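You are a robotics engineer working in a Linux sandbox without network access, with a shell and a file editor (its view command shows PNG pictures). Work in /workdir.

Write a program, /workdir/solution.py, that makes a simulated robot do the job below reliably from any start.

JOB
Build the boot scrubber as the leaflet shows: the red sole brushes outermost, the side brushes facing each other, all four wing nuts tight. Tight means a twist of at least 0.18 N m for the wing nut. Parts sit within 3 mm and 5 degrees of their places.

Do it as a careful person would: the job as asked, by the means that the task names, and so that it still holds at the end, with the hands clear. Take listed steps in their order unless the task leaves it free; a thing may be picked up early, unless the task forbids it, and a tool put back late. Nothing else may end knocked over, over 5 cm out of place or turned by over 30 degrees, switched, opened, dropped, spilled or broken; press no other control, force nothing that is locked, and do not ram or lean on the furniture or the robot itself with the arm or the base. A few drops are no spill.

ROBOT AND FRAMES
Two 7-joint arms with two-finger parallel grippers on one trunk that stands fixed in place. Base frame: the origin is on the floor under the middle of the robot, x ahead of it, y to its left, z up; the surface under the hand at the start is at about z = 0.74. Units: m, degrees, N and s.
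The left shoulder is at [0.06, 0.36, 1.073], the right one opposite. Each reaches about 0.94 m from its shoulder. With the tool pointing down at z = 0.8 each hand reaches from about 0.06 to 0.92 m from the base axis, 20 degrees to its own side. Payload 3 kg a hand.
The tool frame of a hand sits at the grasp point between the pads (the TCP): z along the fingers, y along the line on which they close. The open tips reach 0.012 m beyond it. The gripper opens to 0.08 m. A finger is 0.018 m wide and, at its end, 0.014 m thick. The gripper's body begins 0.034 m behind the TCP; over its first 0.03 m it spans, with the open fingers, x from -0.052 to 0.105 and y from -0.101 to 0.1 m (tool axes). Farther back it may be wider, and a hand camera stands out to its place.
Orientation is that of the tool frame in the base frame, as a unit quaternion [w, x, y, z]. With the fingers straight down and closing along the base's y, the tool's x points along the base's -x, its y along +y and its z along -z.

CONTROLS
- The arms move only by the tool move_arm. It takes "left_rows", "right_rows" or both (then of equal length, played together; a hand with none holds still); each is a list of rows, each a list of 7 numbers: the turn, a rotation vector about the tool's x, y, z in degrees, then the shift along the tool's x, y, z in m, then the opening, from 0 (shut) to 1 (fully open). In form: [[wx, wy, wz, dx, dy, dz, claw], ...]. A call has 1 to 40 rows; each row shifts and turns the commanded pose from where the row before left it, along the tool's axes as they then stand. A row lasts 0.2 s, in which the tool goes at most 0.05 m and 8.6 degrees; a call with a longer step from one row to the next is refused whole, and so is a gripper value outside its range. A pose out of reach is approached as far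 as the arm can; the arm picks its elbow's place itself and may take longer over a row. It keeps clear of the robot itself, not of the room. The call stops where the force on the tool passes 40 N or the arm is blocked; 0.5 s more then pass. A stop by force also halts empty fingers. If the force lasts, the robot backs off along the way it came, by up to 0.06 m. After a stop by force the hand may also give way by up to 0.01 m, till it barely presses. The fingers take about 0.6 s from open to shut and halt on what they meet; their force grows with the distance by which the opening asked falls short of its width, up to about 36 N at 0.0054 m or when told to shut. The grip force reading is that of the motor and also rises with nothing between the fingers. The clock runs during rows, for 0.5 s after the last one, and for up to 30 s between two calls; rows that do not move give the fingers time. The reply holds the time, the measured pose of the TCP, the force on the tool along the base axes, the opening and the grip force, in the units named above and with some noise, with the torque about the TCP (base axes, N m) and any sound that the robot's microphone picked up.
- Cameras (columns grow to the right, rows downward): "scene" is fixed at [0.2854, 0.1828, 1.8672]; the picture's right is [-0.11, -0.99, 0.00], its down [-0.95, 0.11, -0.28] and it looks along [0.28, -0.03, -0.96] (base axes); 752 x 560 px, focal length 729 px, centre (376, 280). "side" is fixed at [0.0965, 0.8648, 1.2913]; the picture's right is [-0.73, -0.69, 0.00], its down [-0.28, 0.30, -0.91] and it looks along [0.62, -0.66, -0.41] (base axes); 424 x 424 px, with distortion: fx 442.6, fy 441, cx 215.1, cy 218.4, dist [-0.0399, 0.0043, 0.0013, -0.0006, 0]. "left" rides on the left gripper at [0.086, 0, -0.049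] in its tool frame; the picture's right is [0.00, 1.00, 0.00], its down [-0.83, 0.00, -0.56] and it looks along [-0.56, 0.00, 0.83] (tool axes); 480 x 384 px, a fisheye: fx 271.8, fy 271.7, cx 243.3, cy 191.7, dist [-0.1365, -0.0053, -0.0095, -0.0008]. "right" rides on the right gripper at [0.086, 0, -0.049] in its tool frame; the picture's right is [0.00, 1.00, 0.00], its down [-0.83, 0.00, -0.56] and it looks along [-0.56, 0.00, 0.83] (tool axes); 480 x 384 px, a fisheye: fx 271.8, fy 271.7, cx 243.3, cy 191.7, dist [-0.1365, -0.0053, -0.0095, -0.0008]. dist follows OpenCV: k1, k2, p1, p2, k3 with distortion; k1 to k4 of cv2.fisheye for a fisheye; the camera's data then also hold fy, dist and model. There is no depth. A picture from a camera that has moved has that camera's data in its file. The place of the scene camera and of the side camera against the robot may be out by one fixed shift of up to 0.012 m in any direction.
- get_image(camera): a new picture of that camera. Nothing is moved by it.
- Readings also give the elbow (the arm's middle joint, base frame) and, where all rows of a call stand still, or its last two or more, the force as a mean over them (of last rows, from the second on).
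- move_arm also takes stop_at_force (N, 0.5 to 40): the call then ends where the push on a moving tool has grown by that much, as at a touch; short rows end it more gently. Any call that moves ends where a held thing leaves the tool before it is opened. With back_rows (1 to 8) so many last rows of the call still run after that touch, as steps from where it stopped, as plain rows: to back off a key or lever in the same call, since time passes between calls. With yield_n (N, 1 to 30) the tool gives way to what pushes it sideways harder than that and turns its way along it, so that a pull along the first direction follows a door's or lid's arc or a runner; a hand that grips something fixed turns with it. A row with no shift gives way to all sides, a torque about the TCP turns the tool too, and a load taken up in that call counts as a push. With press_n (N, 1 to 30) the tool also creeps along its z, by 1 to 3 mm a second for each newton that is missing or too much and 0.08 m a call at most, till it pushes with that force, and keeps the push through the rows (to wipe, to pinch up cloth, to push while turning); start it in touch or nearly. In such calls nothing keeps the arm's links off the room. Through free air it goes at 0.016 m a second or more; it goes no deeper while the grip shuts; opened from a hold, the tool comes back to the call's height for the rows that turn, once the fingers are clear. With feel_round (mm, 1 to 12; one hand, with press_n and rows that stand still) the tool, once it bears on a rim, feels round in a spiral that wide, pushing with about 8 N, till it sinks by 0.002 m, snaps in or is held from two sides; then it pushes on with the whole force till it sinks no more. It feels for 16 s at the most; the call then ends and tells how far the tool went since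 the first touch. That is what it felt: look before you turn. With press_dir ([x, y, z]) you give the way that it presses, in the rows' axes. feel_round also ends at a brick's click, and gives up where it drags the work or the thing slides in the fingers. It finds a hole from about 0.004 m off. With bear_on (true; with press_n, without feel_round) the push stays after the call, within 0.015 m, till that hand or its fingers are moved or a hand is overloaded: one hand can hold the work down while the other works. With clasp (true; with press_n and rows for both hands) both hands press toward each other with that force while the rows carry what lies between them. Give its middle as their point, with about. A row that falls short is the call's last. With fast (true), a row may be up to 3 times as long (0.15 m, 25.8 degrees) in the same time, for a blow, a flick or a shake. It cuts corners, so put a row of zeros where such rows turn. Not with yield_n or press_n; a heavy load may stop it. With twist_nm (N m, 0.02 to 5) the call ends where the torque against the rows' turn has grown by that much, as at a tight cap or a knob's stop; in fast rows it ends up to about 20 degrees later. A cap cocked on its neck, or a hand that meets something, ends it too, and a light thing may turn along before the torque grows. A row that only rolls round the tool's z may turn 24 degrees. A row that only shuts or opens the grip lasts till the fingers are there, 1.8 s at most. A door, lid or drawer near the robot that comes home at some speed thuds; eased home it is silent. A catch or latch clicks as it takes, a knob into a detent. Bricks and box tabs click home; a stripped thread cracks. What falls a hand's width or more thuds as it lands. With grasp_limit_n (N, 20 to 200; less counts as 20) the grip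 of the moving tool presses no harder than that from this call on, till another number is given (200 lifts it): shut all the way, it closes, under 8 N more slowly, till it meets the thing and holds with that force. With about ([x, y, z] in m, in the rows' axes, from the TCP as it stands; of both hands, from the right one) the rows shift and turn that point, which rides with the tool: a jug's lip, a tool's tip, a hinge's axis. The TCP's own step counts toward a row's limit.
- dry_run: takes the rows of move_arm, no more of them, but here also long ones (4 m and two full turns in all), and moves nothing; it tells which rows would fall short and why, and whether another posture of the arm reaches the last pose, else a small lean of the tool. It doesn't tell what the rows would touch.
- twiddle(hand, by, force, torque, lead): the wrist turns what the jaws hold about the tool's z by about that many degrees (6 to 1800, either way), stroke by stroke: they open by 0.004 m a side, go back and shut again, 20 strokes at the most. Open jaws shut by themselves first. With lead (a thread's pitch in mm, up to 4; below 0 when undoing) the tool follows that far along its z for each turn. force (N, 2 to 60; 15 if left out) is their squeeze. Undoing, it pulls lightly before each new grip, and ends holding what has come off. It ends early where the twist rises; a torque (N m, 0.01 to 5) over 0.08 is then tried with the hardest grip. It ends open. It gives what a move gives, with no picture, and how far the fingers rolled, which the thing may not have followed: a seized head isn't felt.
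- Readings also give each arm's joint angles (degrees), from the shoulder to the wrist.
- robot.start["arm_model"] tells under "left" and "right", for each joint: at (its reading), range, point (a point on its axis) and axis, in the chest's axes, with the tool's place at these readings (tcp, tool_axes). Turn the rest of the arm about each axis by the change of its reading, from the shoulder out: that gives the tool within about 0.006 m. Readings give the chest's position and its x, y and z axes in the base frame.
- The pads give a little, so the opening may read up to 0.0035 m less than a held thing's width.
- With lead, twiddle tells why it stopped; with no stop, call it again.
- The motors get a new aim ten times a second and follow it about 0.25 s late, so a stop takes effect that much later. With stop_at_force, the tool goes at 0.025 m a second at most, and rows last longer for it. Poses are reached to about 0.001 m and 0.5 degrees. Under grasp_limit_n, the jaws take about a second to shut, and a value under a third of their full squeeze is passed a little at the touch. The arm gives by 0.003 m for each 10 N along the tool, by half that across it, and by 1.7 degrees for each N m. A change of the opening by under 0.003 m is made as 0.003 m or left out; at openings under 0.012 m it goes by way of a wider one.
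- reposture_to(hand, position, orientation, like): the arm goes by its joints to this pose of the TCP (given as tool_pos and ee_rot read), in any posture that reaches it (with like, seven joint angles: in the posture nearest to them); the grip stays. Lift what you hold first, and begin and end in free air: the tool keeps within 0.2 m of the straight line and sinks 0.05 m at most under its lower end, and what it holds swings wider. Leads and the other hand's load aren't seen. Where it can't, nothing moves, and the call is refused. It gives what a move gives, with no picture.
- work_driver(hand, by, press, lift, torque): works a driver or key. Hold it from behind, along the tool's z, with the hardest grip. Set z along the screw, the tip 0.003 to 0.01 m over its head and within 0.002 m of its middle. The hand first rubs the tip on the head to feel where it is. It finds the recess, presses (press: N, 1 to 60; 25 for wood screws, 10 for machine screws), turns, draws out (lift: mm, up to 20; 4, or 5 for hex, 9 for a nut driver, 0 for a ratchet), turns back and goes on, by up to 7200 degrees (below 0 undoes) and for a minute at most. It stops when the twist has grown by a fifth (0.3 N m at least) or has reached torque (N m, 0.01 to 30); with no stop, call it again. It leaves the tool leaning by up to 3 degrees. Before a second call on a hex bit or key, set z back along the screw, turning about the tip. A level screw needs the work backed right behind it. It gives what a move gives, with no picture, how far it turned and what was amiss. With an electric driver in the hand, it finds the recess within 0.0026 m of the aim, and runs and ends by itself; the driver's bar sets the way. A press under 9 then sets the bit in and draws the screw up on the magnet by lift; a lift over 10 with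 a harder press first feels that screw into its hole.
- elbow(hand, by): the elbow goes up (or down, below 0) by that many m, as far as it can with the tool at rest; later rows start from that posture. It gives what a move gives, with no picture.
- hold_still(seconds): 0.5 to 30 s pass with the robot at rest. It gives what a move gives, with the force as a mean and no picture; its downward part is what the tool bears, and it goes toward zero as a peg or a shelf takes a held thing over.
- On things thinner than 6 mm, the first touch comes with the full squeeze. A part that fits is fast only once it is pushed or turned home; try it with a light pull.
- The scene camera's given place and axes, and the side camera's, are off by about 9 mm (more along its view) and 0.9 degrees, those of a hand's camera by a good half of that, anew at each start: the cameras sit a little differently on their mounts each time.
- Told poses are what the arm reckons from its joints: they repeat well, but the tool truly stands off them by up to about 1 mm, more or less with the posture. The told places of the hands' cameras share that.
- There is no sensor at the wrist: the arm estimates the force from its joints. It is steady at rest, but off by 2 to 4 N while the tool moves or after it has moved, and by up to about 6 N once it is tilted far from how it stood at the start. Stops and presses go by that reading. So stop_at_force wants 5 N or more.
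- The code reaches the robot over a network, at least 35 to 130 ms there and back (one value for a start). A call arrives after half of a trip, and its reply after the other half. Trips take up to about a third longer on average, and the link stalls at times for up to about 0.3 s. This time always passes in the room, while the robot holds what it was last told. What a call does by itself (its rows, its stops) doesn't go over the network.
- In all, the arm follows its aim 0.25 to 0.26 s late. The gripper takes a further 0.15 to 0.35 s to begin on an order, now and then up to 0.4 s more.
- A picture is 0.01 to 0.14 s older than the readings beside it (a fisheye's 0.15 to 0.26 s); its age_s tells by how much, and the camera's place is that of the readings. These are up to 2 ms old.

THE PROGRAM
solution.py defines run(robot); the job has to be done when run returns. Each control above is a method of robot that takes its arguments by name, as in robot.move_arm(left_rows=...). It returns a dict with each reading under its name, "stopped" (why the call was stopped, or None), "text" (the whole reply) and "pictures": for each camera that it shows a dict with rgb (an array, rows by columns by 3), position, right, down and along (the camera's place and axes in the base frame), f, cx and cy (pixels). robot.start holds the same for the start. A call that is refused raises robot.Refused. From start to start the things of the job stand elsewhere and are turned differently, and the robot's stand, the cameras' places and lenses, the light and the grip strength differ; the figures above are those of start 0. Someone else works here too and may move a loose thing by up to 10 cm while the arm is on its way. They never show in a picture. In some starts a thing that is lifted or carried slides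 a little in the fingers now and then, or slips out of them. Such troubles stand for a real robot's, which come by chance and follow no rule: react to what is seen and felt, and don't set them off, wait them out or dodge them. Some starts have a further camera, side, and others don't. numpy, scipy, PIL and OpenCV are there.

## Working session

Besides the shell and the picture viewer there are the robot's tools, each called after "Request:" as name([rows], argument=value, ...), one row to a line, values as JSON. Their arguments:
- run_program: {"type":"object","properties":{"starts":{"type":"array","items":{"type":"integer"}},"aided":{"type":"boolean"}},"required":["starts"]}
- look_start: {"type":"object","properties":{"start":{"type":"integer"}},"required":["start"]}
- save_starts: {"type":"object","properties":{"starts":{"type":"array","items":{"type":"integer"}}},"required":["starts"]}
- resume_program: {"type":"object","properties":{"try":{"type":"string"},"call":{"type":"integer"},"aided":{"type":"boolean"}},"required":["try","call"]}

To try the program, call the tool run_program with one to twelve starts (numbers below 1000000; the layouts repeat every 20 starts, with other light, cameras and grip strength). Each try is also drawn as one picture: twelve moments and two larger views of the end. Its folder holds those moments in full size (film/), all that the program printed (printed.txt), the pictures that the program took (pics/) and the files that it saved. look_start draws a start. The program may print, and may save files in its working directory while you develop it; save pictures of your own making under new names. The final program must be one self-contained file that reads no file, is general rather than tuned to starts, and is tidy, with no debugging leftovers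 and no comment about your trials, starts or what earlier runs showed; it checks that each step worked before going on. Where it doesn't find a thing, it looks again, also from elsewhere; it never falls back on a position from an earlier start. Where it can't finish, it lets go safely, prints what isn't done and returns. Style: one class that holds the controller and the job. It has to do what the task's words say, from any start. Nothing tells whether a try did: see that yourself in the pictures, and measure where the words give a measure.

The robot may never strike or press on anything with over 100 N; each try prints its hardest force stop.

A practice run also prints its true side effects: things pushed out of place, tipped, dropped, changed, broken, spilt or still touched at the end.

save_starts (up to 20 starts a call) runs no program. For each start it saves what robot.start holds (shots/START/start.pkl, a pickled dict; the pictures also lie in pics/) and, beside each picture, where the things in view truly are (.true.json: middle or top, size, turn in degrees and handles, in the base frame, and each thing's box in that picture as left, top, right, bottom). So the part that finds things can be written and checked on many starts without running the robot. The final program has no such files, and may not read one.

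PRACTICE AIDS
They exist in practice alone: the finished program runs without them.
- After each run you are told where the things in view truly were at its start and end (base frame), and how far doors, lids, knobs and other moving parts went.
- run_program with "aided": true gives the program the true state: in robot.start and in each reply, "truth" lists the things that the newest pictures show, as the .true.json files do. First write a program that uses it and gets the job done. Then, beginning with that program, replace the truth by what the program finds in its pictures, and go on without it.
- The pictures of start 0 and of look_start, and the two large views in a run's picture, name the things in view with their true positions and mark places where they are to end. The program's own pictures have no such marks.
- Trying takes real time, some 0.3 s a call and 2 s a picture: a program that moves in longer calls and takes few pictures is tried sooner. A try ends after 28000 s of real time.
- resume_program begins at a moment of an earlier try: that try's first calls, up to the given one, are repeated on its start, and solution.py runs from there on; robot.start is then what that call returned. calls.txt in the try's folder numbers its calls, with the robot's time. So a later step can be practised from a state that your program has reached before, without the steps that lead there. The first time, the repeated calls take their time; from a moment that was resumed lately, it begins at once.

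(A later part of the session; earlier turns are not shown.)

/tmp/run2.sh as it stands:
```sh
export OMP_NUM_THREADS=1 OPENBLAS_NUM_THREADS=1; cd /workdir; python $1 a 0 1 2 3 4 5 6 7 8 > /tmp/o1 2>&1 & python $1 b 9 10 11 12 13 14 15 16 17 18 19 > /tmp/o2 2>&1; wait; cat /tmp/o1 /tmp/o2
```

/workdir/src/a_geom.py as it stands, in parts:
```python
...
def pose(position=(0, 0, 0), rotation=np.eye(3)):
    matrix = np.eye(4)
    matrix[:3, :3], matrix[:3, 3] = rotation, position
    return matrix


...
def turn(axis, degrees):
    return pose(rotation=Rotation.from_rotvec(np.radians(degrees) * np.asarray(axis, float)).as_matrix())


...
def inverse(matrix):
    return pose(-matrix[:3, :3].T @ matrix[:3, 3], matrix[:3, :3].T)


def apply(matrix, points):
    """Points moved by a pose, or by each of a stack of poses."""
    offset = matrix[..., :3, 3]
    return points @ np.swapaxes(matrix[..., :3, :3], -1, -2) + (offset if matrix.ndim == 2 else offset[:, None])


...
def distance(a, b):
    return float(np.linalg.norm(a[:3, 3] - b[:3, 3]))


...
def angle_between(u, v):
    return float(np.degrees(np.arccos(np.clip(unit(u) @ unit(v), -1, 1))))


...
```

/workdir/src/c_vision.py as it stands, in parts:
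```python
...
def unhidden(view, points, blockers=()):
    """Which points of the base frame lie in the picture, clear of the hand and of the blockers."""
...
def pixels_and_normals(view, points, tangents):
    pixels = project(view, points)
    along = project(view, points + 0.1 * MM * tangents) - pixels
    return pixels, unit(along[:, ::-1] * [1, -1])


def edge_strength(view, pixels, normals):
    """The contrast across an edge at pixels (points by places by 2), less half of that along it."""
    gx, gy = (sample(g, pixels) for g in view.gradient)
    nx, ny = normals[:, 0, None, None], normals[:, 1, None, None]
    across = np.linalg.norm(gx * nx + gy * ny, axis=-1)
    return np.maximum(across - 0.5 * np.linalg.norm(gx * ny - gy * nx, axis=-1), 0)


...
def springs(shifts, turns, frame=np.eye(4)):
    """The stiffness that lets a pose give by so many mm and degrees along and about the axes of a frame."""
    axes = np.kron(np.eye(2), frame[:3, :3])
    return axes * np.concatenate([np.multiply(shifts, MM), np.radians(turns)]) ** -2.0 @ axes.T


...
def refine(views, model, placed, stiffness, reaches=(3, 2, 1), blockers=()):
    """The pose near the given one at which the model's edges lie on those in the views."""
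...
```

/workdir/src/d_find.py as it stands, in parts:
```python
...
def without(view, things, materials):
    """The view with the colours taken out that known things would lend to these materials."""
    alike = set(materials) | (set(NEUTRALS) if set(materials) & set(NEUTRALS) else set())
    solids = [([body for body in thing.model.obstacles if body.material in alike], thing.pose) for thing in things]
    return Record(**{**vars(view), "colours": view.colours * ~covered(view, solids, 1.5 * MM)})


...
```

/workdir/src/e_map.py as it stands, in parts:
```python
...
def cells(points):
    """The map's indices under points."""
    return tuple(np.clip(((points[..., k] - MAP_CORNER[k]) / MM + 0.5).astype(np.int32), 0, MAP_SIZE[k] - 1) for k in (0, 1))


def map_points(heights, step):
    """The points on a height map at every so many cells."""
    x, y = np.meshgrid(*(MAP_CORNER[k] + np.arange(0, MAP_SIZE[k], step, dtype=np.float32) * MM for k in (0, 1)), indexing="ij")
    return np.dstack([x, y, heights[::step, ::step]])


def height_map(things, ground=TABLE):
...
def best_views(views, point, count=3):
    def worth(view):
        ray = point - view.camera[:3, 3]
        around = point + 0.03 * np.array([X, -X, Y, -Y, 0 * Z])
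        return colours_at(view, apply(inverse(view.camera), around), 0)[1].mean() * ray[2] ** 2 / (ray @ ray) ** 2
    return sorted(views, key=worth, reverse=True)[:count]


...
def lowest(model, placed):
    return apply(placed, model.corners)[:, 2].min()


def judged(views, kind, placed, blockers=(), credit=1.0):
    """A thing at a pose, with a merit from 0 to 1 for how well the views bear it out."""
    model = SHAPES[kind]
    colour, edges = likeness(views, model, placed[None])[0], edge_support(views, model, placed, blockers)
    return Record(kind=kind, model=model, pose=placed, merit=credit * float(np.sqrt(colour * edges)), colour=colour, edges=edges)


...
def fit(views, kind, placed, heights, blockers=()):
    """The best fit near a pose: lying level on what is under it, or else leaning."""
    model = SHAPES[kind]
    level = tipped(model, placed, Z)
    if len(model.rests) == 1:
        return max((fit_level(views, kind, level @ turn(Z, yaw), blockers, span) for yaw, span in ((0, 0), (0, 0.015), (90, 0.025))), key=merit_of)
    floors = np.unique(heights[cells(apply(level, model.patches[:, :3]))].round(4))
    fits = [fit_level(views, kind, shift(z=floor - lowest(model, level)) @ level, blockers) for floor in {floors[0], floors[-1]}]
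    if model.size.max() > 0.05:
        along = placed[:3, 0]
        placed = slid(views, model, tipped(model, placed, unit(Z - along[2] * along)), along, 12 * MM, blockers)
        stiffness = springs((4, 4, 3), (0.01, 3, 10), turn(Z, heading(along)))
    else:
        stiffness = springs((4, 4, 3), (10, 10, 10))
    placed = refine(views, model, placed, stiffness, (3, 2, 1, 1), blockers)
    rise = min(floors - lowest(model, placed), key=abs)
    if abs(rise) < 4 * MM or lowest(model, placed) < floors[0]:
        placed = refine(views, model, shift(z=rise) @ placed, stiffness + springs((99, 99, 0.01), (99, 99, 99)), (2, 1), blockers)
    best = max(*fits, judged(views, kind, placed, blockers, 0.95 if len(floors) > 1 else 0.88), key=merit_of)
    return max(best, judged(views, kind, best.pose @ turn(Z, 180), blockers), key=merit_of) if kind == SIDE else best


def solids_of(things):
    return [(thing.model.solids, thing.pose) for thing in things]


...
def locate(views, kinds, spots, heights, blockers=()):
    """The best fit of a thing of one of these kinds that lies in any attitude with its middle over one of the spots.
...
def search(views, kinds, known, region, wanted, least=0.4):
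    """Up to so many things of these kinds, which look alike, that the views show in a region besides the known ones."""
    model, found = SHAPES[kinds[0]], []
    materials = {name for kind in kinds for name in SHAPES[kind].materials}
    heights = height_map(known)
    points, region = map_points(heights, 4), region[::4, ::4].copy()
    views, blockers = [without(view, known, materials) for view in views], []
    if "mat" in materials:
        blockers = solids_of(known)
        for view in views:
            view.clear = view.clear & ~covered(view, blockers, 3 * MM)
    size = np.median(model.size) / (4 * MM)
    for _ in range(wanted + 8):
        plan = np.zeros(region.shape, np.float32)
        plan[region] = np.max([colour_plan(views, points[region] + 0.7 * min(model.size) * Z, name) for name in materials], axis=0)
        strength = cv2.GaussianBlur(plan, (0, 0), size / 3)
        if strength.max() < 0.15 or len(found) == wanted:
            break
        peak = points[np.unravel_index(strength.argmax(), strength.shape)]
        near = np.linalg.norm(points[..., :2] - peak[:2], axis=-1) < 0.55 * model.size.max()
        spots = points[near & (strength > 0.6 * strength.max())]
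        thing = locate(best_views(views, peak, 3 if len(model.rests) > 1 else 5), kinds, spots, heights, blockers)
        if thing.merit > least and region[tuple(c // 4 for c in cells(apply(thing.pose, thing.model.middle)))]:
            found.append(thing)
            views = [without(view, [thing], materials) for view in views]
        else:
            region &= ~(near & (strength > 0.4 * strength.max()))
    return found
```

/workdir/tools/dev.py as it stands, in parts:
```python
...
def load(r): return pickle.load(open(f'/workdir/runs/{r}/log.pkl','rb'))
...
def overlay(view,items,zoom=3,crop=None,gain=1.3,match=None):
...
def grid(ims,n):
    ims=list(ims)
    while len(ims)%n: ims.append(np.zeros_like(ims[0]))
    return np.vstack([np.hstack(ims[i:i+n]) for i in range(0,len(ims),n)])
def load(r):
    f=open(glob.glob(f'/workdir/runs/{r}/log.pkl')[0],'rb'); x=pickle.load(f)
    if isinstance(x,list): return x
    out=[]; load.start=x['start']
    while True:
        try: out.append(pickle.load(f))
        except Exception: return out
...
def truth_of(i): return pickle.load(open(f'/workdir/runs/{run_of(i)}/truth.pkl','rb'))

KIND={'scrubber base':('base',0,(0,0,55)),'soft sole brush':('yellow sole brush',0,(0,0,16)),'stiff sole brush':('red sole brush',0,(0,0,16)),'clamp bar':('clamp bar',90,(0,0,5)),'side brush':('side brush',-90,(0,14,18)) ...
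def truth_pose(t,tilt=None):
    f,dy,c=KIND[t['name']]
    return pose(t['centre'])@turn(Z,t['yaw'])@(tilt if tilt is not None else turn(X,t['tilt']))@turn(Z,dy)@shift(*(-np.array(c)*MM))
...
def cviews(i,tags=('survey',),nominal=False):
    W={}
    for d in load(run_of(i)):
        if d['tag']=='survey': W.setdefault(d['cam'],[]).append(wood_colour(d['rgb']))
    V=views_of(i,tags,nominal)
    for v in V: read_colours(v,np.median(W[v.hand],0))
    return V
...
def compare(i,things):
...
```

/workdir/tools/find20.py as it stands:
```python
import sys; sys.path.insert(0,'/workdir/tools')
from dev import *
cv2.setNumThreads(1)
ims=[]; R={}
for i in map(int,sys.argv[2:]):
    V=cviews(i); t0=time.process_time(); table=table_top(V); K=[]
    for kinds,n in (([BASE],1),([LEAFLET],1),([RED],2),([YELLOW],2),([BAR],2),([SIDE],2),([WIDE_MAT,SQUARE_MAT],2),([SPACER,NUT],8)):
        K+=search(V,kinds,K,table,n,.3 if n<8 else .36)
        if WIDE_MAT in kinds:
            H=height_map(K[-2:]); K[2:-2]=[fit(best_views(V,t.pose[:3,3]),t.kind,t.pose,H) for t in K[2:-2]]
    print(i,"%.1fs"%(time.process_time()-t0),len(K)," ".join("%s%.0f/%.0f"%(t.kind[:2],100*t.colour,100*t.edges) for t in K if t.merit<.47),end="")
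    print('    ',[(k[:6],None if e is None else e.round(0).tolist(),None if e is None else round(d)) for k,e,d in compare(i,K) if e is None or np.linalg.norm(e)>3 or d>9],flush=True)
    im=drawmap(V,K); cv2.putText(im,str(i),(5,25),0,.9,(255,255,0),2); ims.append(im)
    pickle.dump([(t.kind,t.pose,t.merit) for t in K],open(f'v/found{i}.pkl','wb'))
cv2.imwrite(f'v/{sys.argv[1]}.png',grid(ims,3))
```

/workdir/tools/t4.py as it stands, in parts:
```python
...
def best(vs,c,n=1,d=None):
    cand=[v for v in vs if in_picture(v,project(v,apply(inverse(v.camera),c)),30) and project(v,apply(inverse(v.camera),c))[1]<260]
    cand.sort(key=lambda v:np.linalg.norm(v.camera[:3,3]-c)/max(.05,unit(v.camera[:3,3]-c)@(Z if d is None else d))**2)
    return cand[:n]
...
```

```bash
cd /workdir; cat tools/exp10.py; cat solution.py; ls runs v; free -m; nproc
```

```text
import sys; sys.path.insert(0,'/workdir/tools')
from dev import *
import rec
Scrubber.init_job=lambda s:None
def job(r):
    s=Scrubber(r); TT=r.start['truth']; tb=[t for t in TT if t['name']=='scrubber base'][0]; B=truth_pose(tb)
    mode={664:'strokes',627:'strokes2',625:'lynut',706:'side',696:'lynut',676:'strokes3',633:'left'}[round(tb['centre'][0]*1000)]
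    h,g=('left',1) if mode=='left' else ('right',-1)
    park={'left':pose([.36,.42,1.05])@DOWN,'right':pose([.36,-.42,1.05])@DOWN}
    for k in park: s.move(k,park[k])
    seen=list(TT); V=[]
    def shot(T,tag):
        r.tag=tag; s.move(h,T,rest=2); v=s.look(h)
        for t in r.truth:
            if not any(o['name']==t['name'] and o['centre']==t['centre'] for o in seen): seen.append(t)
        return v
    b=B[:3,3]+[0,0,.02]; az=s.azimuth(h,b)
    for x,y in ((.70,.44),(.70,.13),(.42,.13)): V.append(shot(pose([x,g*y,1.02])@turn(Y,8)@DOWN,'survey'))
    for yaw in (0,g*75,-g*40,-g*115): V.append(shot(s.viewpoint(h,b,.24,az+yaw,0,-3),'calib'))
    if mode=='touch':
        for yaw,p,back in ((0,50,.27),(0,-25,.3),(g*70,45,.27),(-g*70,45,.27),(-g*70,-20,.3),(0,30,.4)): V.append(shot(s.viewpoint(h,b,back,az+yaw,p,-3),'pitch'))
    f=make_view(dict(position=[0,0,0],right=X,down=Y,along=Z,rgb=np.mean([v.rgb for v in V],0),dist=V[0].dist,f=V[0].focal[0],fy=V[0].focal[1],cx=V[0].centre[0],cy=V[0].centre[1]),NOMINAL_MOUNT,.08)
    s.mount[h],B=calibrate(V[:7],f,mount_from_fingers(f),B); print(mode,'mount',show(inverse(NOMINAL_MOUNT)@s.mount[h]),'base',show(B))
    P=lambda *a:print(s.reading['clock'],*a,flush=True)
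    def high(T,z=.92): return shift(z=max(0,z-T[2,3]))@T
    def goto(T,z=.92,**k): s.move(h,high(s.aim[h],z),high(T,z),T,**k)
    def near(name,p,tilt=0): return truth_pose(min([t for t in seen if t['name']==name and t['tilt']==tilt],key=lambda t:np.linalg.norm(np.array(t['centre'][:2])-p)))
    def rel(T): return (inverse(B)@T)[:3,3]*1000
    def facing(T): return max([T,T@turn(Z,180)],key=lambda x:s.spare_reach(h,x)[1]-.5*abs(s.yaw_and_lean(h,x)[0]-s.azimuth(h,x[:3,3])))
    def pick(kind,T,G,w,back=.16,flip=True):
        c=apply(T,SHAPES[kind].middle); a=s.azimuth(h,c); W=[]
        for yaw in (0,g*70):
            goto(s.viewpoint(h,c,back,a+yaw,0,-10),.88,rest=2); r.tag=kind; W.append(s.look(h))
        T=refine(W,SHAPES[kind],shift(z=-.0003)@T,springs((3,3,.05),(.1,.1,5))); P(kind,show(T))
        tool=facing(T@G) if flip else T@G; s.claw[h]=w/OPENING; goto(shift(z=.02)@tool,.88); s.move(h,tool,step=.01,rest=1); P('grasp err',show(inverse(tool)@s.tool(h)))
        held=inverse(s.tool(h))@T; s.set_claw(h,0); P('width',s.width(h),s.reading[h+'_grasp_force']); s.move(h,shift(z=.02)@tool,step=.01); s.move(h,high(tool,.9),rest=2)
        held[1,3]=0
        return inhand(kind,held)
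    def inhand(kind,held):
        r.tag='held '+kind; v=s.look(h); v.camera=s.mount[h]; v.tool=np.eye(4)
        h2=refine([v],SHAPES[kind],held,springs((2,.3,2),(.3,3,.3))); P('held',show(held),'->',show(h2)); return held
    def touch(T,depth,force=6):
        s.move(h,shift(z=-depth)@T,step=.002,stop_at_force=force); return s.tool(h)
    def relook(tool):
        nonlocal B
        W=[]
        for T in (s.viewpoint(h,b,.24,az,0,-3),s.viewpoint(h,b,.24,az+g*75,0,-3)): goto(T,rest=2); r.tag='base'; W.append(s.look(h))
        B2=refine(W,SHAPES['base'],B,springs((3,3,1),(.1,.1,2))); P('base moved',show(inverse(B)@B2)); B=B2
    studs=sorted(STUDS,key=lambda p:np.linalg.norm(apply(B,np.array([*p,0])*MM)-s.shoulder[h]))
    if mode=='touch':
        M2,B2=calibrate(V,f,s.mount[h],B); print('with pitch',show(inverse(s.mount[h])@M2),show(B2))
        s.claw[h]=0
        for name,p,top in (('plate',(0,0),12),('stud',studs[0],110),('stud2',studs[1],110),('table',None,0),('mat',0,9)):
            c=np.array([.45,-.1,TABLE]) if p is None else np.array([.56,-.345,TABLE]) if p==0 else apply(B,np.array([*p,0])*MM)
            T=pose([c[0],c[1],TABLE+(top+12+8)*MM])@turn(Z,s.azimuth(h,c))@DOWN@shift(y=.007); goto(T,rest=1); t=touch(T,.014); F0=s.reading[h+'_contact_force']
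            s.play(h,s.rest(h,3)); P(name,'tip at',(s.tool(h)[2,3]-TABLE)*1000-12,'raw',(s.reading[h+'_tool_pos'][2]-TABLE)*1000-12,F0,s.reading[h+'_contact_force']); s.move(h,T,rest=3); P('   free',s.reading[h+'_contact_force'],show(inverse(T)@s.tool(h)))
        T=pose([.55,-.1,.9])@DOWN; goto(T,rest=1)
        for k in range(6):
            T=shift(*np.random.default_rng(k).uniform(-.03,.03,3))@T; s.move(h,T,rest=1); P('move',show(inverse(T)@s.tool(h)))
            for i in range(3): s.aim[h]=s.tool(h); s.move(h,T,rest=1); P('    corr',show(inverse(T)@s.tool(h)))
            for i in range(3): T=shift(z=-.003)@T; s.aim[h]=s.tool(h); s.move(h,T,rest=1); P('    down',show(inverse(T)@s.tool(h)))
        return
    def thread(kind,held,place,height,depth,name):
        goal=B@place; tool=min([goal@turn(Z,a)@inverse(held) for a in ((0,180) if 'bar' in kind else (0,) if 'brush' in kind else range(0,360,10))],key=lambda x:abs(s.yaw_and_lean(h,x)[0]-s.azimuth(h,x[:3,3])-(135 if 'nut' in kind else 0)))
        T=shift(z=height+.005)@tool; goto(shift(z=.015)@T); s.move(h,T,step=.008,rest=1); P('above',show(inverse(T)@s.tool(h))); r.tag='above'; s.look(h)
        touch(T,.005+depth); P(name,'part at',rel(s.tool(h)@held),s.reading['stopped'],s.reading[h+'_contact_force']); r.tag='touch'; s.look(h)
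        if s.reading['stopped'] and rel(s.tool(h)@held)[2]>place[2,3]*1000+height*1000-5 and 'nut' not in kind:
            s.play(h,s.rest(h,3),press_n=10,feel_round=3); P('feel',rel(s.tool(h)@held),s.reading['text'][:600]); s.look(h)
            touch(s.tool(h),depth-.003,10); P(name,'part at',rel(s.tool(h)@held),s.reading['stopped'],s.reading[h+'_contact_force'])
    def drop(w):
        s.set_claw(h,w); P('let go',s.reading['text'][-300:]); s.move(h,high(s.aim[h]),rest=2); r.tag='after'; s.look(h); P([t for t in r.truth if abs(t['centre'][0]-b[0])<.12 and abs(t['centre'][1]-b[1])<.12]); s.claw[h]=1
    def nuttruth(): r.tag='open'; s.look(h); P([(t['centre'],t['yaw'],t['foot_top_z']) for t in r.truth if t['name']=='wing nut' and t['centre'][2]>.78])
    if mode.startswith('strokes'):
        held=pick('wing nut',near('wing nut',[.6,-.37]),shift(z=.015)@DOWN,.03)
        thread('wing nut',held,shift(*np.array([*studs[0],94])*MM),.016,.012,'nut')
        z=lambda:rel(s.tool(h)@held)
        for k in range(28):
            opt=dict(strokes={},strokes2=dict(twist_nm=.5),strokes3=dict(twist_nm=.35))[mode]
            rows=[[0,0,22.5,0,0,0,0]]*8
            if mode=='strokes3': s.play(h,[[0,0,5,0,0,0,0]]); rows[0]=[0,0,17.5,0,0,0,0]
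            a0=s.aim[h]; s.play(h,rows,**opt)
            P(k,z(),s.width(h),s.reading[h+'_contact_force'],s.reading[h+'_ft_torque'],(s.reading['stopped'] or '')[:60],{a:b for a,b in s.reading.items() if a not in r.start and a!='truth' and 'allow' not in a and 'stopped' not in a})
            if s.reading['stopped']:
                done=rotation_vector(a0,s.aim[h])[2]%360; n=int((180-done)/22.5)+1; s.play(h,[[0,0,(180-done)/n,0,0,0,0]]*n); P('  rest',s.width(h),s.reading[h+'_ft_torque'],s.reading['stopped'])
            wide=s.width(h)>.016
            s.set_claw(h,.046)
            if k%4==0 or wide: nuttruth()
            if wide: break
            s.play(h,[[0,0,-22.5,0,0,0,s.claw[h]]]*8+[[0,0,0,0,0,.0005,s.claw[h]]]); s.set_claw(h,0)
        drop(.05)
    if mode=='side':
        for xs,gz in ((85,.026),(-85,.02)):
            T=near('side brush',[.5,-.3]); seen[:]=[t for t in seen if t['name']!='side brush' or distance(truth_pose(t),T)>.01]
            held=pick('side brush',T,shift(y=.014,z=gz)@DOWN,.064,.2)
            v=s.look(h); v.camera=s.mount[h]; v.tool=np.eye(4); held=refine([v],SHAPES['side brush'],pose([0,.014*np.sign(-held[1,1]),0])@held,springs((2,3,2),(3,3,3)),(6,4,3,2,1,1)); P('held',show(held))
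            thread('side brush',held,shift(xs*MM,0,58*MM)@turn(Z,90*np.sign(xs)),52*MM,.035,'side'); drop(.066)
    if mode in('lynut','left'):
      for k in range(2):
        name='wing nut' if mode=='lynut' else 'spacer'
        T=near(name,[.5,g*.37],90); seen[:]=[t for t in seen if t['name']!=name or distance(truth_pose(t),T)>.001]
        c=apply(T,np.array([0,0,.0135 if mode=='lynut' else .011])); up=T[:3,2]
        best=[]
        for sgn in ((1,) if mode=='lynut' else (1,-1)):
          for pitch,later in ((-25,48),(42,-28)):
            # tool x at pitch 0 points along -heading; turn(Y,+) lifts the camera
            yaw=heading(up*sgn)+(0 if pitch<0 else 180)
            for yaw in (yaw,yaw+180):
                tool=pose(c)@turn(Z,yaw)@turn(Y,pitch)@DOWN
                low=min(apply(tool,np.array([[.009,0,.012],[-.009,0,.012]]))[:,2]); floor=c[2]-(.007 if mode=='lynut' else .0088)
                corner=apply(tool,np.array([.009*np.sign(-pitch)*np.sign(1),0,.012])); corner=min(apply(tool,np.array([[.009,0,.012],[-.009,0,.012]])),key=lambda p:p[2])
                # the pad's low corner stands 2 mm over the floor, with the contact on its diagonal
                diag=unit(tool[:3,3]-corner); t=(c[2]-floor-.002)/diag[2]; tool=pose(c-t*diag-corner)@tool
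                G=inverse(T)@tool; after=turn(Y,later)@DOWN@inverse(G)
                if after[2,2]*sgn>.8: best.append((s.spare_reach(h,tool),pitch,later,G,sgn))
        P([(b[0],b[1]) for b in best]); _,pitch,later,G,sgn=max(best,key=lambda b:min(b[0][0]*1000,b[0][1]))
        held=pick(name,T,G,.05 if mode=='lynut' else .03,flip=False); held=inverse(G)
        spot=np.array([.45+.06*k,g*.12,TABLE]); tool=turn(Z,0)@turn(Y,later)@DOWN; P('tilt',np.degrees(np.arccos((tool@held)[2,2])))
        pts=apply(tool@held,SHAPES[name].corners); low=pts[:,2].min(); tip=min(apply(tool,np.array([[.009,0,.012],[-.009,0,.012]]))[:,2]); P('part low',low,'tip low',tip)
        tool=pose(spot-[*pts.mean(0)[:2],min(low,tip)-.001])@tool
        goto(shift(z=.01)@tool,.86); touch(shift(z=.01)@tool,.01,6); P(s.reading['stopped'],s.width(h)); r.tag='down'; s.look(h)
        s.set_claw(h,.055); s.move(h,shift(z=.03)@s.aim[h]); goto(s.viewpoint(h,spot,.16,0,0,-10),.86,rest=2); r.tag='stood'; s.look(h); P(spot,[(t['centre'],t['yaw'],t['tilt']) for t in r.truth if t['name']==name and t['centre'][0]<.56 and abs(t['centre'][1])<.2])
        s.claw[h]=1
def run(robot): rec.main(job,robot)
import sys; sys.path.insert(0,'/workdir/tools')
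from dev import *
import rec, os
Scrubber.init_job=lambda s:None
def job(r):
    s=Scrubber(r); TT=r.start['truth']; tb=[t for t in TT if t['name']=='scrubber base'][0]; B=truth_pose(tb)
    n=[i for i in range(20) if truth_of(i)[0]['centre']==tb['centre']][0]
    mode={0:'P',3:'W',5:'R',9:'P',10:'W',11:'R',6:'S',7:'W'}[n]
    h,g=('left',1) if B[1,3]>0 else ('right',-1)
    park={'left':pose([.33,.5,1.05])@DOWN,'right':pose([.33,-.5,1.05])@DOWN}
    for k in park: s.move(k,park[k])
    V=[]
    def shot(T,tag): r.tag=tag; s.move(h,T,rest=2); return s.look(h)
    b=B[:3,3]+[0,0,.02]; az=s.azimuth(h,b)
    for x,y in ((.70,.44),(.70,.13),(.42,.13)): V.append(shot(pose([x,g*y,1.02])@turn(Y,8)@DOWN,'survey'))
    for yaw in (0,g*75,-g*40): V.append(shot(s.viewpoint(h,b,.24,az+yaw,0,-3),'calib'))
    f=make_view(dict(position=[0,0,0],right=X,down=Y,along=Z,rgb=np.mean([v.rgb for v in V],0),dist=V[0].dist,f=V[0].focal[0],fy=V[0].focal[1],cx=V[0].centre[0],cy=V[0].centre[1]),NOMINAL_MOUNT,.08)
    s.mount[h],B=calibrate(V,f,mount_from_fingers(f),B); print(n,mode,h,'base',show(B))
    P=lambda *a:print(s.reading['clock'],*a,flush=True)
    def high(T,z=.92): return shift(z=max(0,z-T[2,3]))@T
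    def goto(T,z=.92,**k): s.move(h,high(s.aim[h],z),high(T,z),T,**k)
    def facing(L): return min(L,key=lambda x:abs(s.yaw_and_lean(h,x)[0]-s.azimuth(h,x[:3,3]))-500*min(.03,s.spare_reach(h,x)[0]))
    def truth(): s.look(h); t=r.truth; P([(x['centre'],x['yaw'],x['tilt']) for x in t if x['name']=='scrubber base'],s.reading[h+'_tool_pos'],s.reading[h+'_contact_force'],s.reading[h+'_ft_torque'],s.width(h),s.reading[h+'_grasp_force'],s.reading['stopped'])
    if mode in 'PW':
        T=facing([B@shift(z=.028)@turn(Z,a)@DOWN for a in (90,-90)]); s.claw[h]=.06/OPENING
    elif mode=='R':
        e=min((1,-1),key=lambda e:np.linalg.norm(apply(B,X*e*.055)-s.shoulder[h]))
        T=facing([B@shift(e*.055,0,.028)@turn(Z,a)@DOWN for a in (0,180)]); s.claw[h]=.03/OPENING
    else:
        p=min(STUDS,key=lambda p:np.linalg.norm(apply(B,np.array([*p,0])*MM)-s.shoulder[h]))
        T=facing([B@shift(p[0]*MM,p[1]*MM,.085)@turn(Z,a)@DOWN for a in (0,180)]); s.claw[h]=.03/OPENING
    goto(shift(z=.012)@T); s.move(h,T,step=.003,stop_at_force=8); truth()
    opt={}
    if mode=='P': opt=dict(press_n=20); s.play(h,s.rest(h,8),**opt)
    elif mode=='W': s.set_claw(h,.08)
    else: s.set_claw(h,0)
    truth()
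    for k in range(3):
        s.move(h,shift(x=-.05)@s.aim[h],step=.008,rest=2,**opt); truth()
    s.set_claw(h,.06 if mode in 'PW' else .03); s.move(h,high(s.aim[h])); truth()
def run(robot): rec.main(job,robot)
runs:
002_start0
003_start2
004_start0
004_start1
004_start10
004_start8
005_start2
006_start2
007_start0
007_start1
007_start2
007_start3
007_start4
007_start5
007_start6
007_start7
007_start8
007_start9
008_start10
008_start11
008_start12
008_start13
008_start14
008_start15
008_start16
008_start17
008_start18
008_start19
009_start11
009_start12
009_start13
009_start14
009_start17
009_start19
010_start10
010_start11
010_start12
010_start13
010_start14
010_start15
010_start17
011_start0
011_start10
011_start11
011_start3
011_start5
011_start6
011_start9

v:
a.png
b.png
ba.pkl
c.png
cal.pkl
cal0.pkl
cal1.pkl
cal2.pkl
colours.pkl
found0.pkl
found1.pkl
found10.pkl
found11.pkl
found12.pkl
found13.pkl
found14.pkl
found15.pkl
found16.pkl
found17.pkl
found18.pkl
found19.pkl
found2.pkl
found3.pkl
found4.pkl
found5.pkl
found6.pkl
found7.pkl
found8.pkl
found9.pkl
m0.png
m1.png
m2.png
m3.png
m4.png
               total        used        free      shared  buff/cache   available
Mem:            3984         332        3195          13         680        3652
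Swap:              0           0           0
2
```

View /workdir/v/a.png

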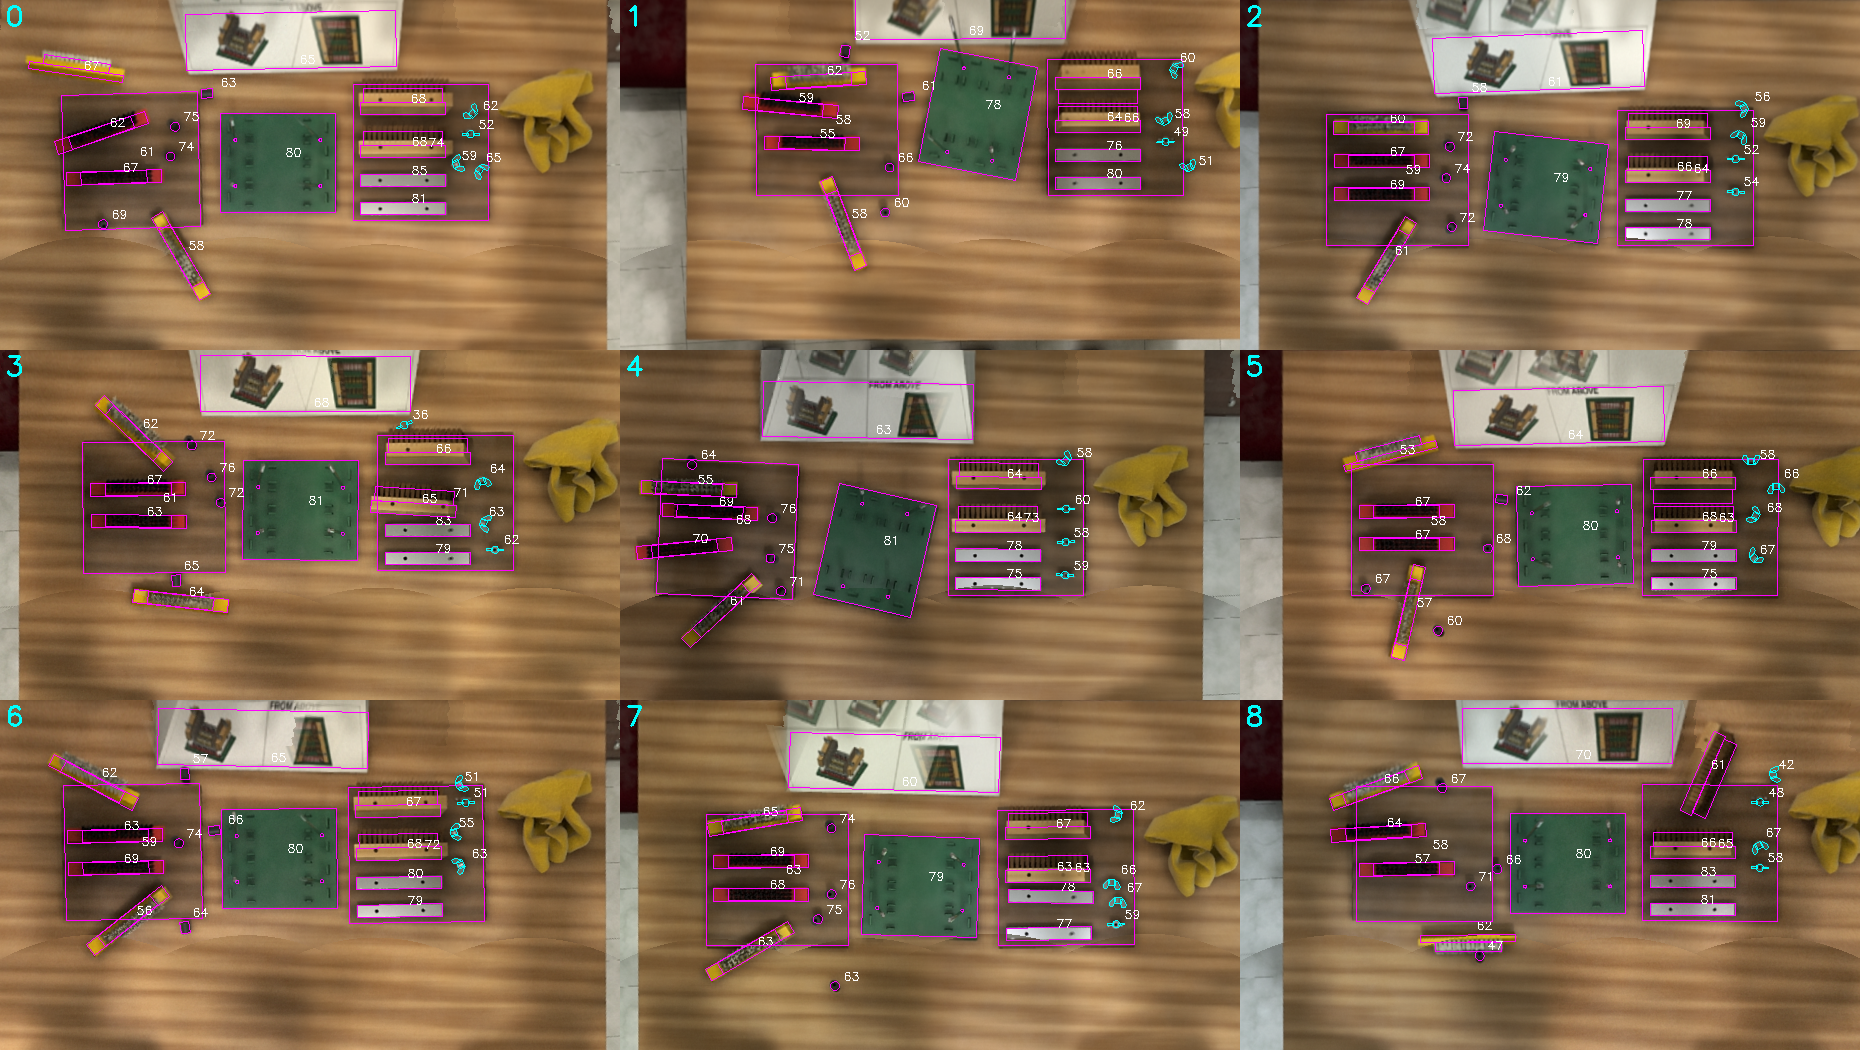

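View /workdir/v/b.png

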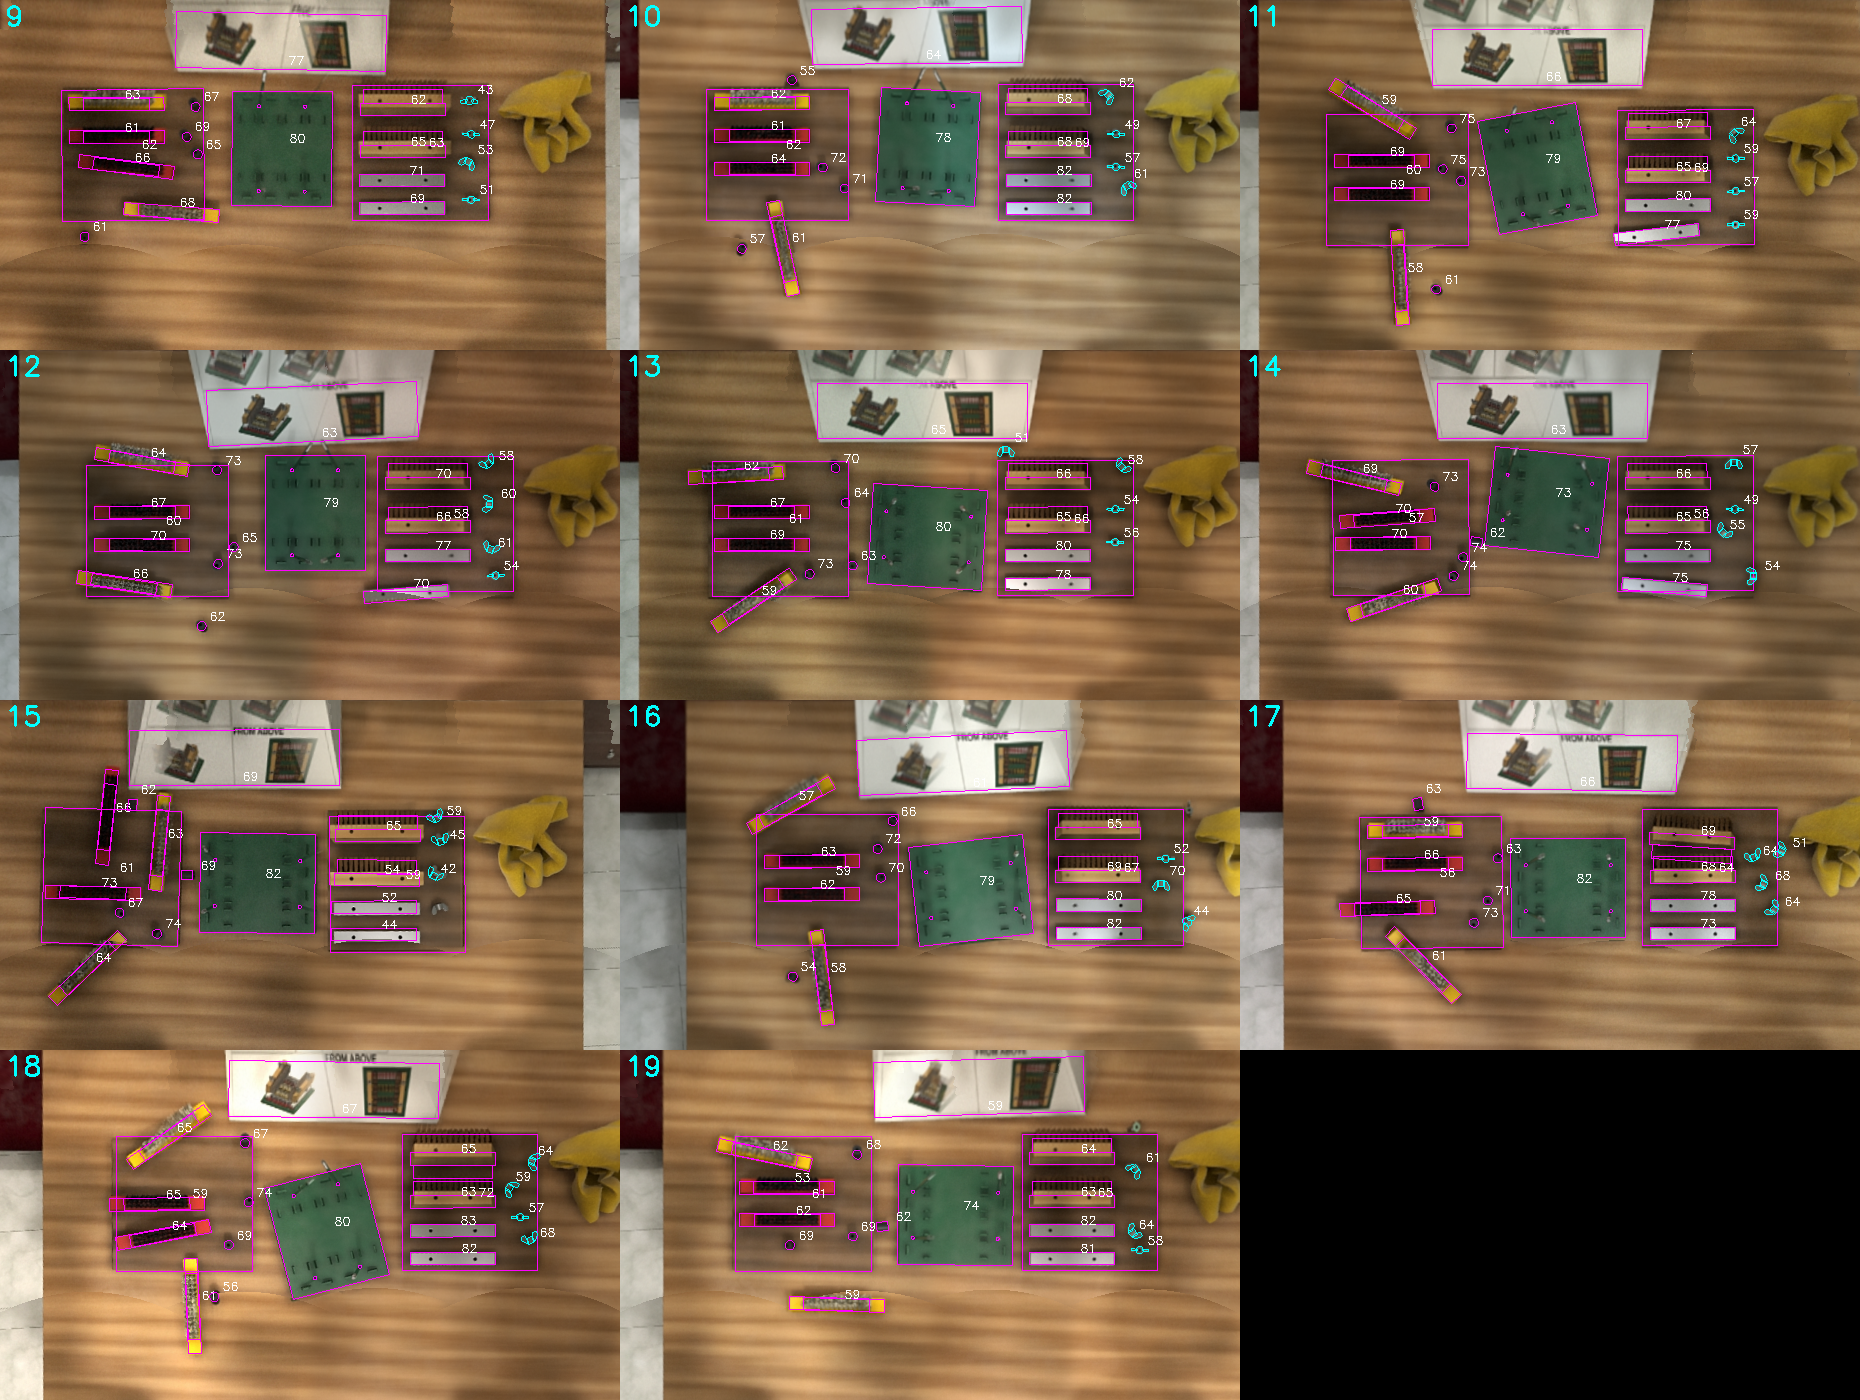

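```bash
cd /workdir; cat > tools/t6.py <<'E'
import sys; sys.path.insert(0,'/workdir/tools')
from dev import *
cv2.setNumThreads(1)
def streaks(views, placed):
    points = apply(placed, np.array(list(product(np.arange(-75, 75), (17, 21, 25), (18,)))) * MM + 15*MM*np.sign(placed[2,2])*Z)
    tot=0;w=0
    for view in views:
        local = apply(inverse(view.camera), points[unhidden(view, points)])
        if len(local):
            pixels, normals = pixels_and_normals(view, local, np.broadcast_to(placed[:3, 1] @ view.camera[:3, :3], local.shape))
            tot+=edge_strength(view, pixels[:, None], normals).sum(); w+=len(local)
    return tot/max(w,1)
for i in range(20):
    V=cviews(i,('survey','side brush')); S=[v for v in V if v.tag=='survey']; C=[v for v in V if v.tag!='survey']
    out=[]
    for t in truth_of(i):
        if t['name']=='side brush':
            T=truth_pose(t); B=best_views(S,T[:3,3]); c=best_views(C,T[:3,3],2)
            out.append('%.3f/%.3f (%.3f/%.3f) t%d'%(streaks(B,T),streaks(B,T@turn(Z,180)),streaks(c,T),streaks(c,T@turn(Z,180)),t['tilt']))
    print(i,len(C),out)
E
OMP_NUM_THREADS=1 python tools/t6.py
```

```text
0 2 ['0.065/0.010 (0.199/0.000) t0', '0.047/0.005 (0.131/0.002) t0']
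1 2 ['0.068/0.003 (0.177/0.003) t0', '0.051/0.006 (0.122/0.002) t0']
2 2 ['0.070/0.004 (0.180/0.000) t0', '0.055/0.006 (0.122/0.002) t0']
3 2 ['0.108/0.014 (0.209/0.005) t0', '0.088/0.002 (0.137/0.002) t0']
4 2 ['0.094/0.004 (0.213/0.000) t0', '0.079/0.008 (0.167/0.002) t0']
5 2 ['0.135/0.005 (0.190/0.001) t0', '0.093/0.007 (0.144/0.004) t0']
6 2 ['0.081/0.008 (0.210/0.001) t0', '0.067/0.004 (0.155/0.003) t0']
7 2 ['0.105/0.008 (0.198/0.005) t0', '0.080/0.006 (0.143/0.002) t0']
8 2 ['0.094/0.003 (0.193/0.002) t0', '0.079/0.035 (0.112/0.018) t5']
9 2 ['0.074/0.007 (0.189/0.003) t0', '0.055/0.004 (0.136/0.005) t0']
10 2 ['0.077/0.007 (0.196/0.000) t0', '0.051/0.003 (0.136/0.001) t0']
11 2 ['0.109/0.009 (0.202/0.002) t0', '0.084/0.009 (0.142/0.003) t0']
12 2 ['0.071/0.004 (0.176/0.001) t0', '0.059/0.004 (0.117/0.003) t0']
13 2 ['0.098/0.004 (0.199/0.000) t0', '0.075/0.004 (0.142/0.002) t0']
14 2 ['0.057/0.007 (0.163/0.001) t0', '0.042/0.004 (0.106/0.002) t0']
15 2 ['0.106/0.004 (0.229/0.001) t0', '0.090/0.014 (0.174/0.002) t0']
16 2 ['0.101/0.006 (0.191/0.001) t0', '0.075/0.004 (0.132/0.002) t0']
17 2 ['0.121/0.010 (0.199/0.002) t0', '0.086/0.012 (0.164/0.007) t0']
18 2 ['0.113/0.008 (0.197/0.001) t0', '0.088/0.004 (0.149/0.003) t0']
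19 2 ['0.083/0.007 (0.186/0.001) t0', '0.050/0.004 (0.120/0.003) t0']
```

```bash
cd /workdir; python - <<'E'
import re
p='src/d_find.py'; s=open(p).read()
s+='''

def tufts(views, placed):
    """How clearly the views show the streaks of bristles where a side brush at this pose would have them."""
    top = 18 + 15 * np.sign(placed[2, 2])
    points, strengths = apply(placed, np.array(list(product(range(-75, 75), (17, 21, 25), [top]))) * MM), [0]
    for view in views:
        local = apply(inverse(view.camera), points[unhidden(view, points)])
        if len(local):
            pixels, normals = pixels_and_normals(view, local, placed[:3, 1] @ view.camera[:3, :3])
            strengths += list(edge_strength(view, pixels[:, None], normals)[:, 0])
    return np.mean(strengths)
'''
open(p,'w').write(s)
p='src/e_map.py'; s=open(p).read()
s=s.replace('''    if len(model.rests) == 1:
        return max((fit_level''','''    if len(model.rests) == 1:
        level[2, 3] = TABLE
        return max((fit_level''')
s=s.replace('''    floors = np.unique(heights[cells(apply(level, model.patches[:, :3]))].round(4))
''','''    under = heights[cells(apply(level, model.patches[:, :3]))]
    floors = np.unique(np.append(under[under < lowest(model, placed) + 12 * MM], under.min()).round(4))
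''')
s=s.replace('''    return max(best, judged(views, kind, best.pose @ turn(Z, 180), blockers), key=merit_of) if kind == SIDE else best
''','''    if kind == SIDE and abs(best.pose[2, 2]) > 0.7 and tufts(views, best.pose @ turn(Z, 180)) > tufts(views, best.pose):
        return judged(views, kind, refine(views, model, best.pose @ turn(Z, 180), springs((2, 2, 0.01), (0.01, 0.01, 2)), blockers=blockers), blockers)
    return best
''')
s=s.replace("    heights = height_map(known)\n    points, region","    heights = height_map(known if len(model.rests) > 1 else [])\n    points, region")
open(p,'w').write(s)
E
sed -i 's/K\[2:-2\]=\[fit/K[2:-2]=[fit/' tools/find20.py; bash /tmp/run2.sh tools/find20.py
```

```text
0 13.9s 20      []
1 15.8s 20      [('yellow', [2.0, -0.0, 4.0], 3)]
2 14.0s 20      []
3 14.1s 20 wi41/32     []
4 13.5s 20      []
5 14.0s 20      [('yellow', [3.0, 2.0, -9.0], 79)]
6 13.5s 20      []
7 14.0s 20      []
8 14.1s 20 wi57/41 sp35/63     []
9 13.6s 20 wi48/46 wi56/43     []
10 13.9s 20      []
11 13.3s 20      []
12 14.1s 20      []
13 14.3s 20      []
14 13.8s 20      [('yellow', [3.0, 1.0, -2.0], 7)]
15 14.2s 20      [('yellow', [0.0, -1.0, 4.0], 4)]
16 15.3s 19 wi49/44     [('yellow', [-3.0, 1.0, 2.0], 7)]
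17 14.5s 20 wi64/30     []
18 13.4s 20      []
19 17.9s 19      []
```

```bash
cd /workdir; cat > tools/close20.py <<'E'
import sys; sys.path.insert(0,'/workdir/tools')
from dev import *
cv2.setNumThreads(1)
ims=[]
for i in map(int,sys.argv[2:]):
    K=[Record(kind=k,model=SHAPES[k],pose=T,merit=m) for k,T,m in pickle.load(open(f'v/found{i}.pkl','rb'))]
    V=cviews(i,('spacer','wing nut','soft sole brush','side brush')); out=[]
    for a,b in zip(V[::2],V[1::2]):
        kind=KIND[a.tag][0]
        aim=lambda t:sum(angle_between(apply(t.pose,t.model.middle)-v.camera[:3,3],(v.camera@turn(X,10))[:3,2]) for v in (a,b))
        t=min([t for t in K if t.kind==kind],key=aim); others=[o for o in K if o is not t]; t0=time.process_time()
        H=height_map(others); W=[without(v,others,set(t.model.materials)) for v in (a,b)]
        c=apply(t.pose,t.model.middle); P=map_points(H,2); spots=P[np.linalg.norm(P[...,:2]-c[:2],axis=-1)<.01]
        bl=solids_of([o for o in others if len(o.model.rests)>1 and distance(o.pose,t.pose)<.2])
        f=max(locate(W,[kind],spots,H,bl),fit(W,kind,t.pose,H,bl),key=merit_of)
        k,e,d=min([x for x in compare(i,[f]) if x[1] is not None],key=lambda x:np.linalg.norm(x[1]))
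        out.append('%s %.0f %s'%(kind[:2],100*f.merit,'' if np.linalg.norm(e)<1.6 and d<4 else '%s %.0f'%(e.round(0).astype(int).tolist(),d)))
        if kind==NUT or kind==YELLOW and i in (0,5,8,14): 
            for v in (a,b): im=overlay(v,[(f.model,f.pose)],2 if kind==NUT else .5,(150,150)); cv2.putText(im,str(i),(2,14),0,.5,(255,255,0)); ims.append(im)
    print(i,'%.1fs'%(time.process_time()-t0),'|'.join(out),flush=True)
cv2.imwrite(f'v/{sys.argv[1]}.png',grid(ims,12))
E
bash /tmp/run2.sh tools/close20.py
```

```text
0 0.5s ye 78 |sp 78 |sp 80 |sp 80 |sp 77 |si 65 |wi 60 |wi 63 |wi 52 
1 0.4s ye 71 |sp 79 |sp 80 |sp 75 |sp 69 |si 57 |wi 52 |wi 51 |wi 69 
2 0.5s ye 69 |sp 81 |sp 82 |sp 82 |sp 64 |si 67 |wi 62 |wi 54 |wi 51 
3 0.5s ye 66 [-1, 1, -1] 2|sp 76 [-2, 0, 0] 0|sp 80 |sp 81 [-2, 0, 0] 0|sp 76 |si 65 |wi 56 |wi 66 |wi 70 
4 0.5s ye 62 |sp 83 |sp 85 |sp 84 |sp 72 |si 67 |wi 56 |wi 57 |wi 58 
5 0.5s ye 59 [-2, 2, 0] 10|sp 75 |sp 78 |sp 77 |sp 79 |si 61 |wi 68 |wi 69 |wi 73 
6 0.5s ye 61 [0, -1, 1] 8|sp 75 |sp 81 |sp 71 |sp 65 |si 63 [-1, 1, 0] 0|wi 60 [-2, 1, 0] 0|wi 68 |wi 64 [-1, 1, 0] 0
7 0.5s ye 67 |sp 77 |sp 85 |sp 82 |sp 83 |si 64 |wi 55 |wi 67 |wi 64 
8 0.5s ye 67 [-2, 0, 0] 0|sp 54 |sp 81 |sp 75 |sp 82 |si 70 [-2, 0, -1] 0|wi 54 |wi 54 [-1, 1, 0] 0|wi 68 [-1, 1, 0] 0
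9 0.5s ye 64 |sp 78 |sp 80 |sp 83 |sp 81 |si 68 [4, 0, -9] 0|wi 50 |wi 54 |wi 45 
10 0.5s ye 71 |sp 77 |sp 81 |sp 83 |sp 81 |si 67 |wi 66 |wi 55 |wi 53 
11 0.5s ye 63 [1, 1, -3] 5|sp 76 |sp 75 [1, 1, 0] 0|sp 83 |sp 85 |si 66 |wi 59 |wi 56 |wi 59 |wi 63 
12 0.4s ye 66 |sp 77 |sp 79 |sp 82 |sp 81 |si 66 |wi 55 |wi 60 |wi 69 
13 0.5s ye 66 |sp 80 |sp 80 |sp 79 |sp 81 |si 62 |wi 55 [1, 0, 0] 6|wi 55 |wi 54 
14 0.5s ye 70 |sp 82 |sp 82 |sp 72 |sp 83 |si 68 |wi 63 |wi 59 |wi 55 
15 0.5s ye 73 [2, 0, 0] 0|sp 81 |sp 73 |sp 72 |sp 66 |si 66 |wi 69 |wi 66 |wi 67 
16 0.5s ye 62 |sp 72 |sp 75 |sp 80 |sp 78 |si 63 |wi 51 |wi 68 |wi 57 
17 0.4s ye 71 |sp 80 |sp 82 |sp 83 |sp 78 [-1, -1, 0] 0|si 61 |wi 69 |wi 70 |wi 65 
18 0.5s ye 68 |sp 71 |sp 80 |sp 80 |sp 81 |si 63 |wi 70 |wi 57 |wi 65 
19 0.5s ye 69 [-2, -1, 0] 0|sp 78 [-2, -1, 0] 0|sp 82 [-2, -1, 0] 0|sp 71 [-2, -1, 0] 0|sp 82 [-2, -1, 0] 0|si 66 |wi 53 |wi 66 |wi 66 
```

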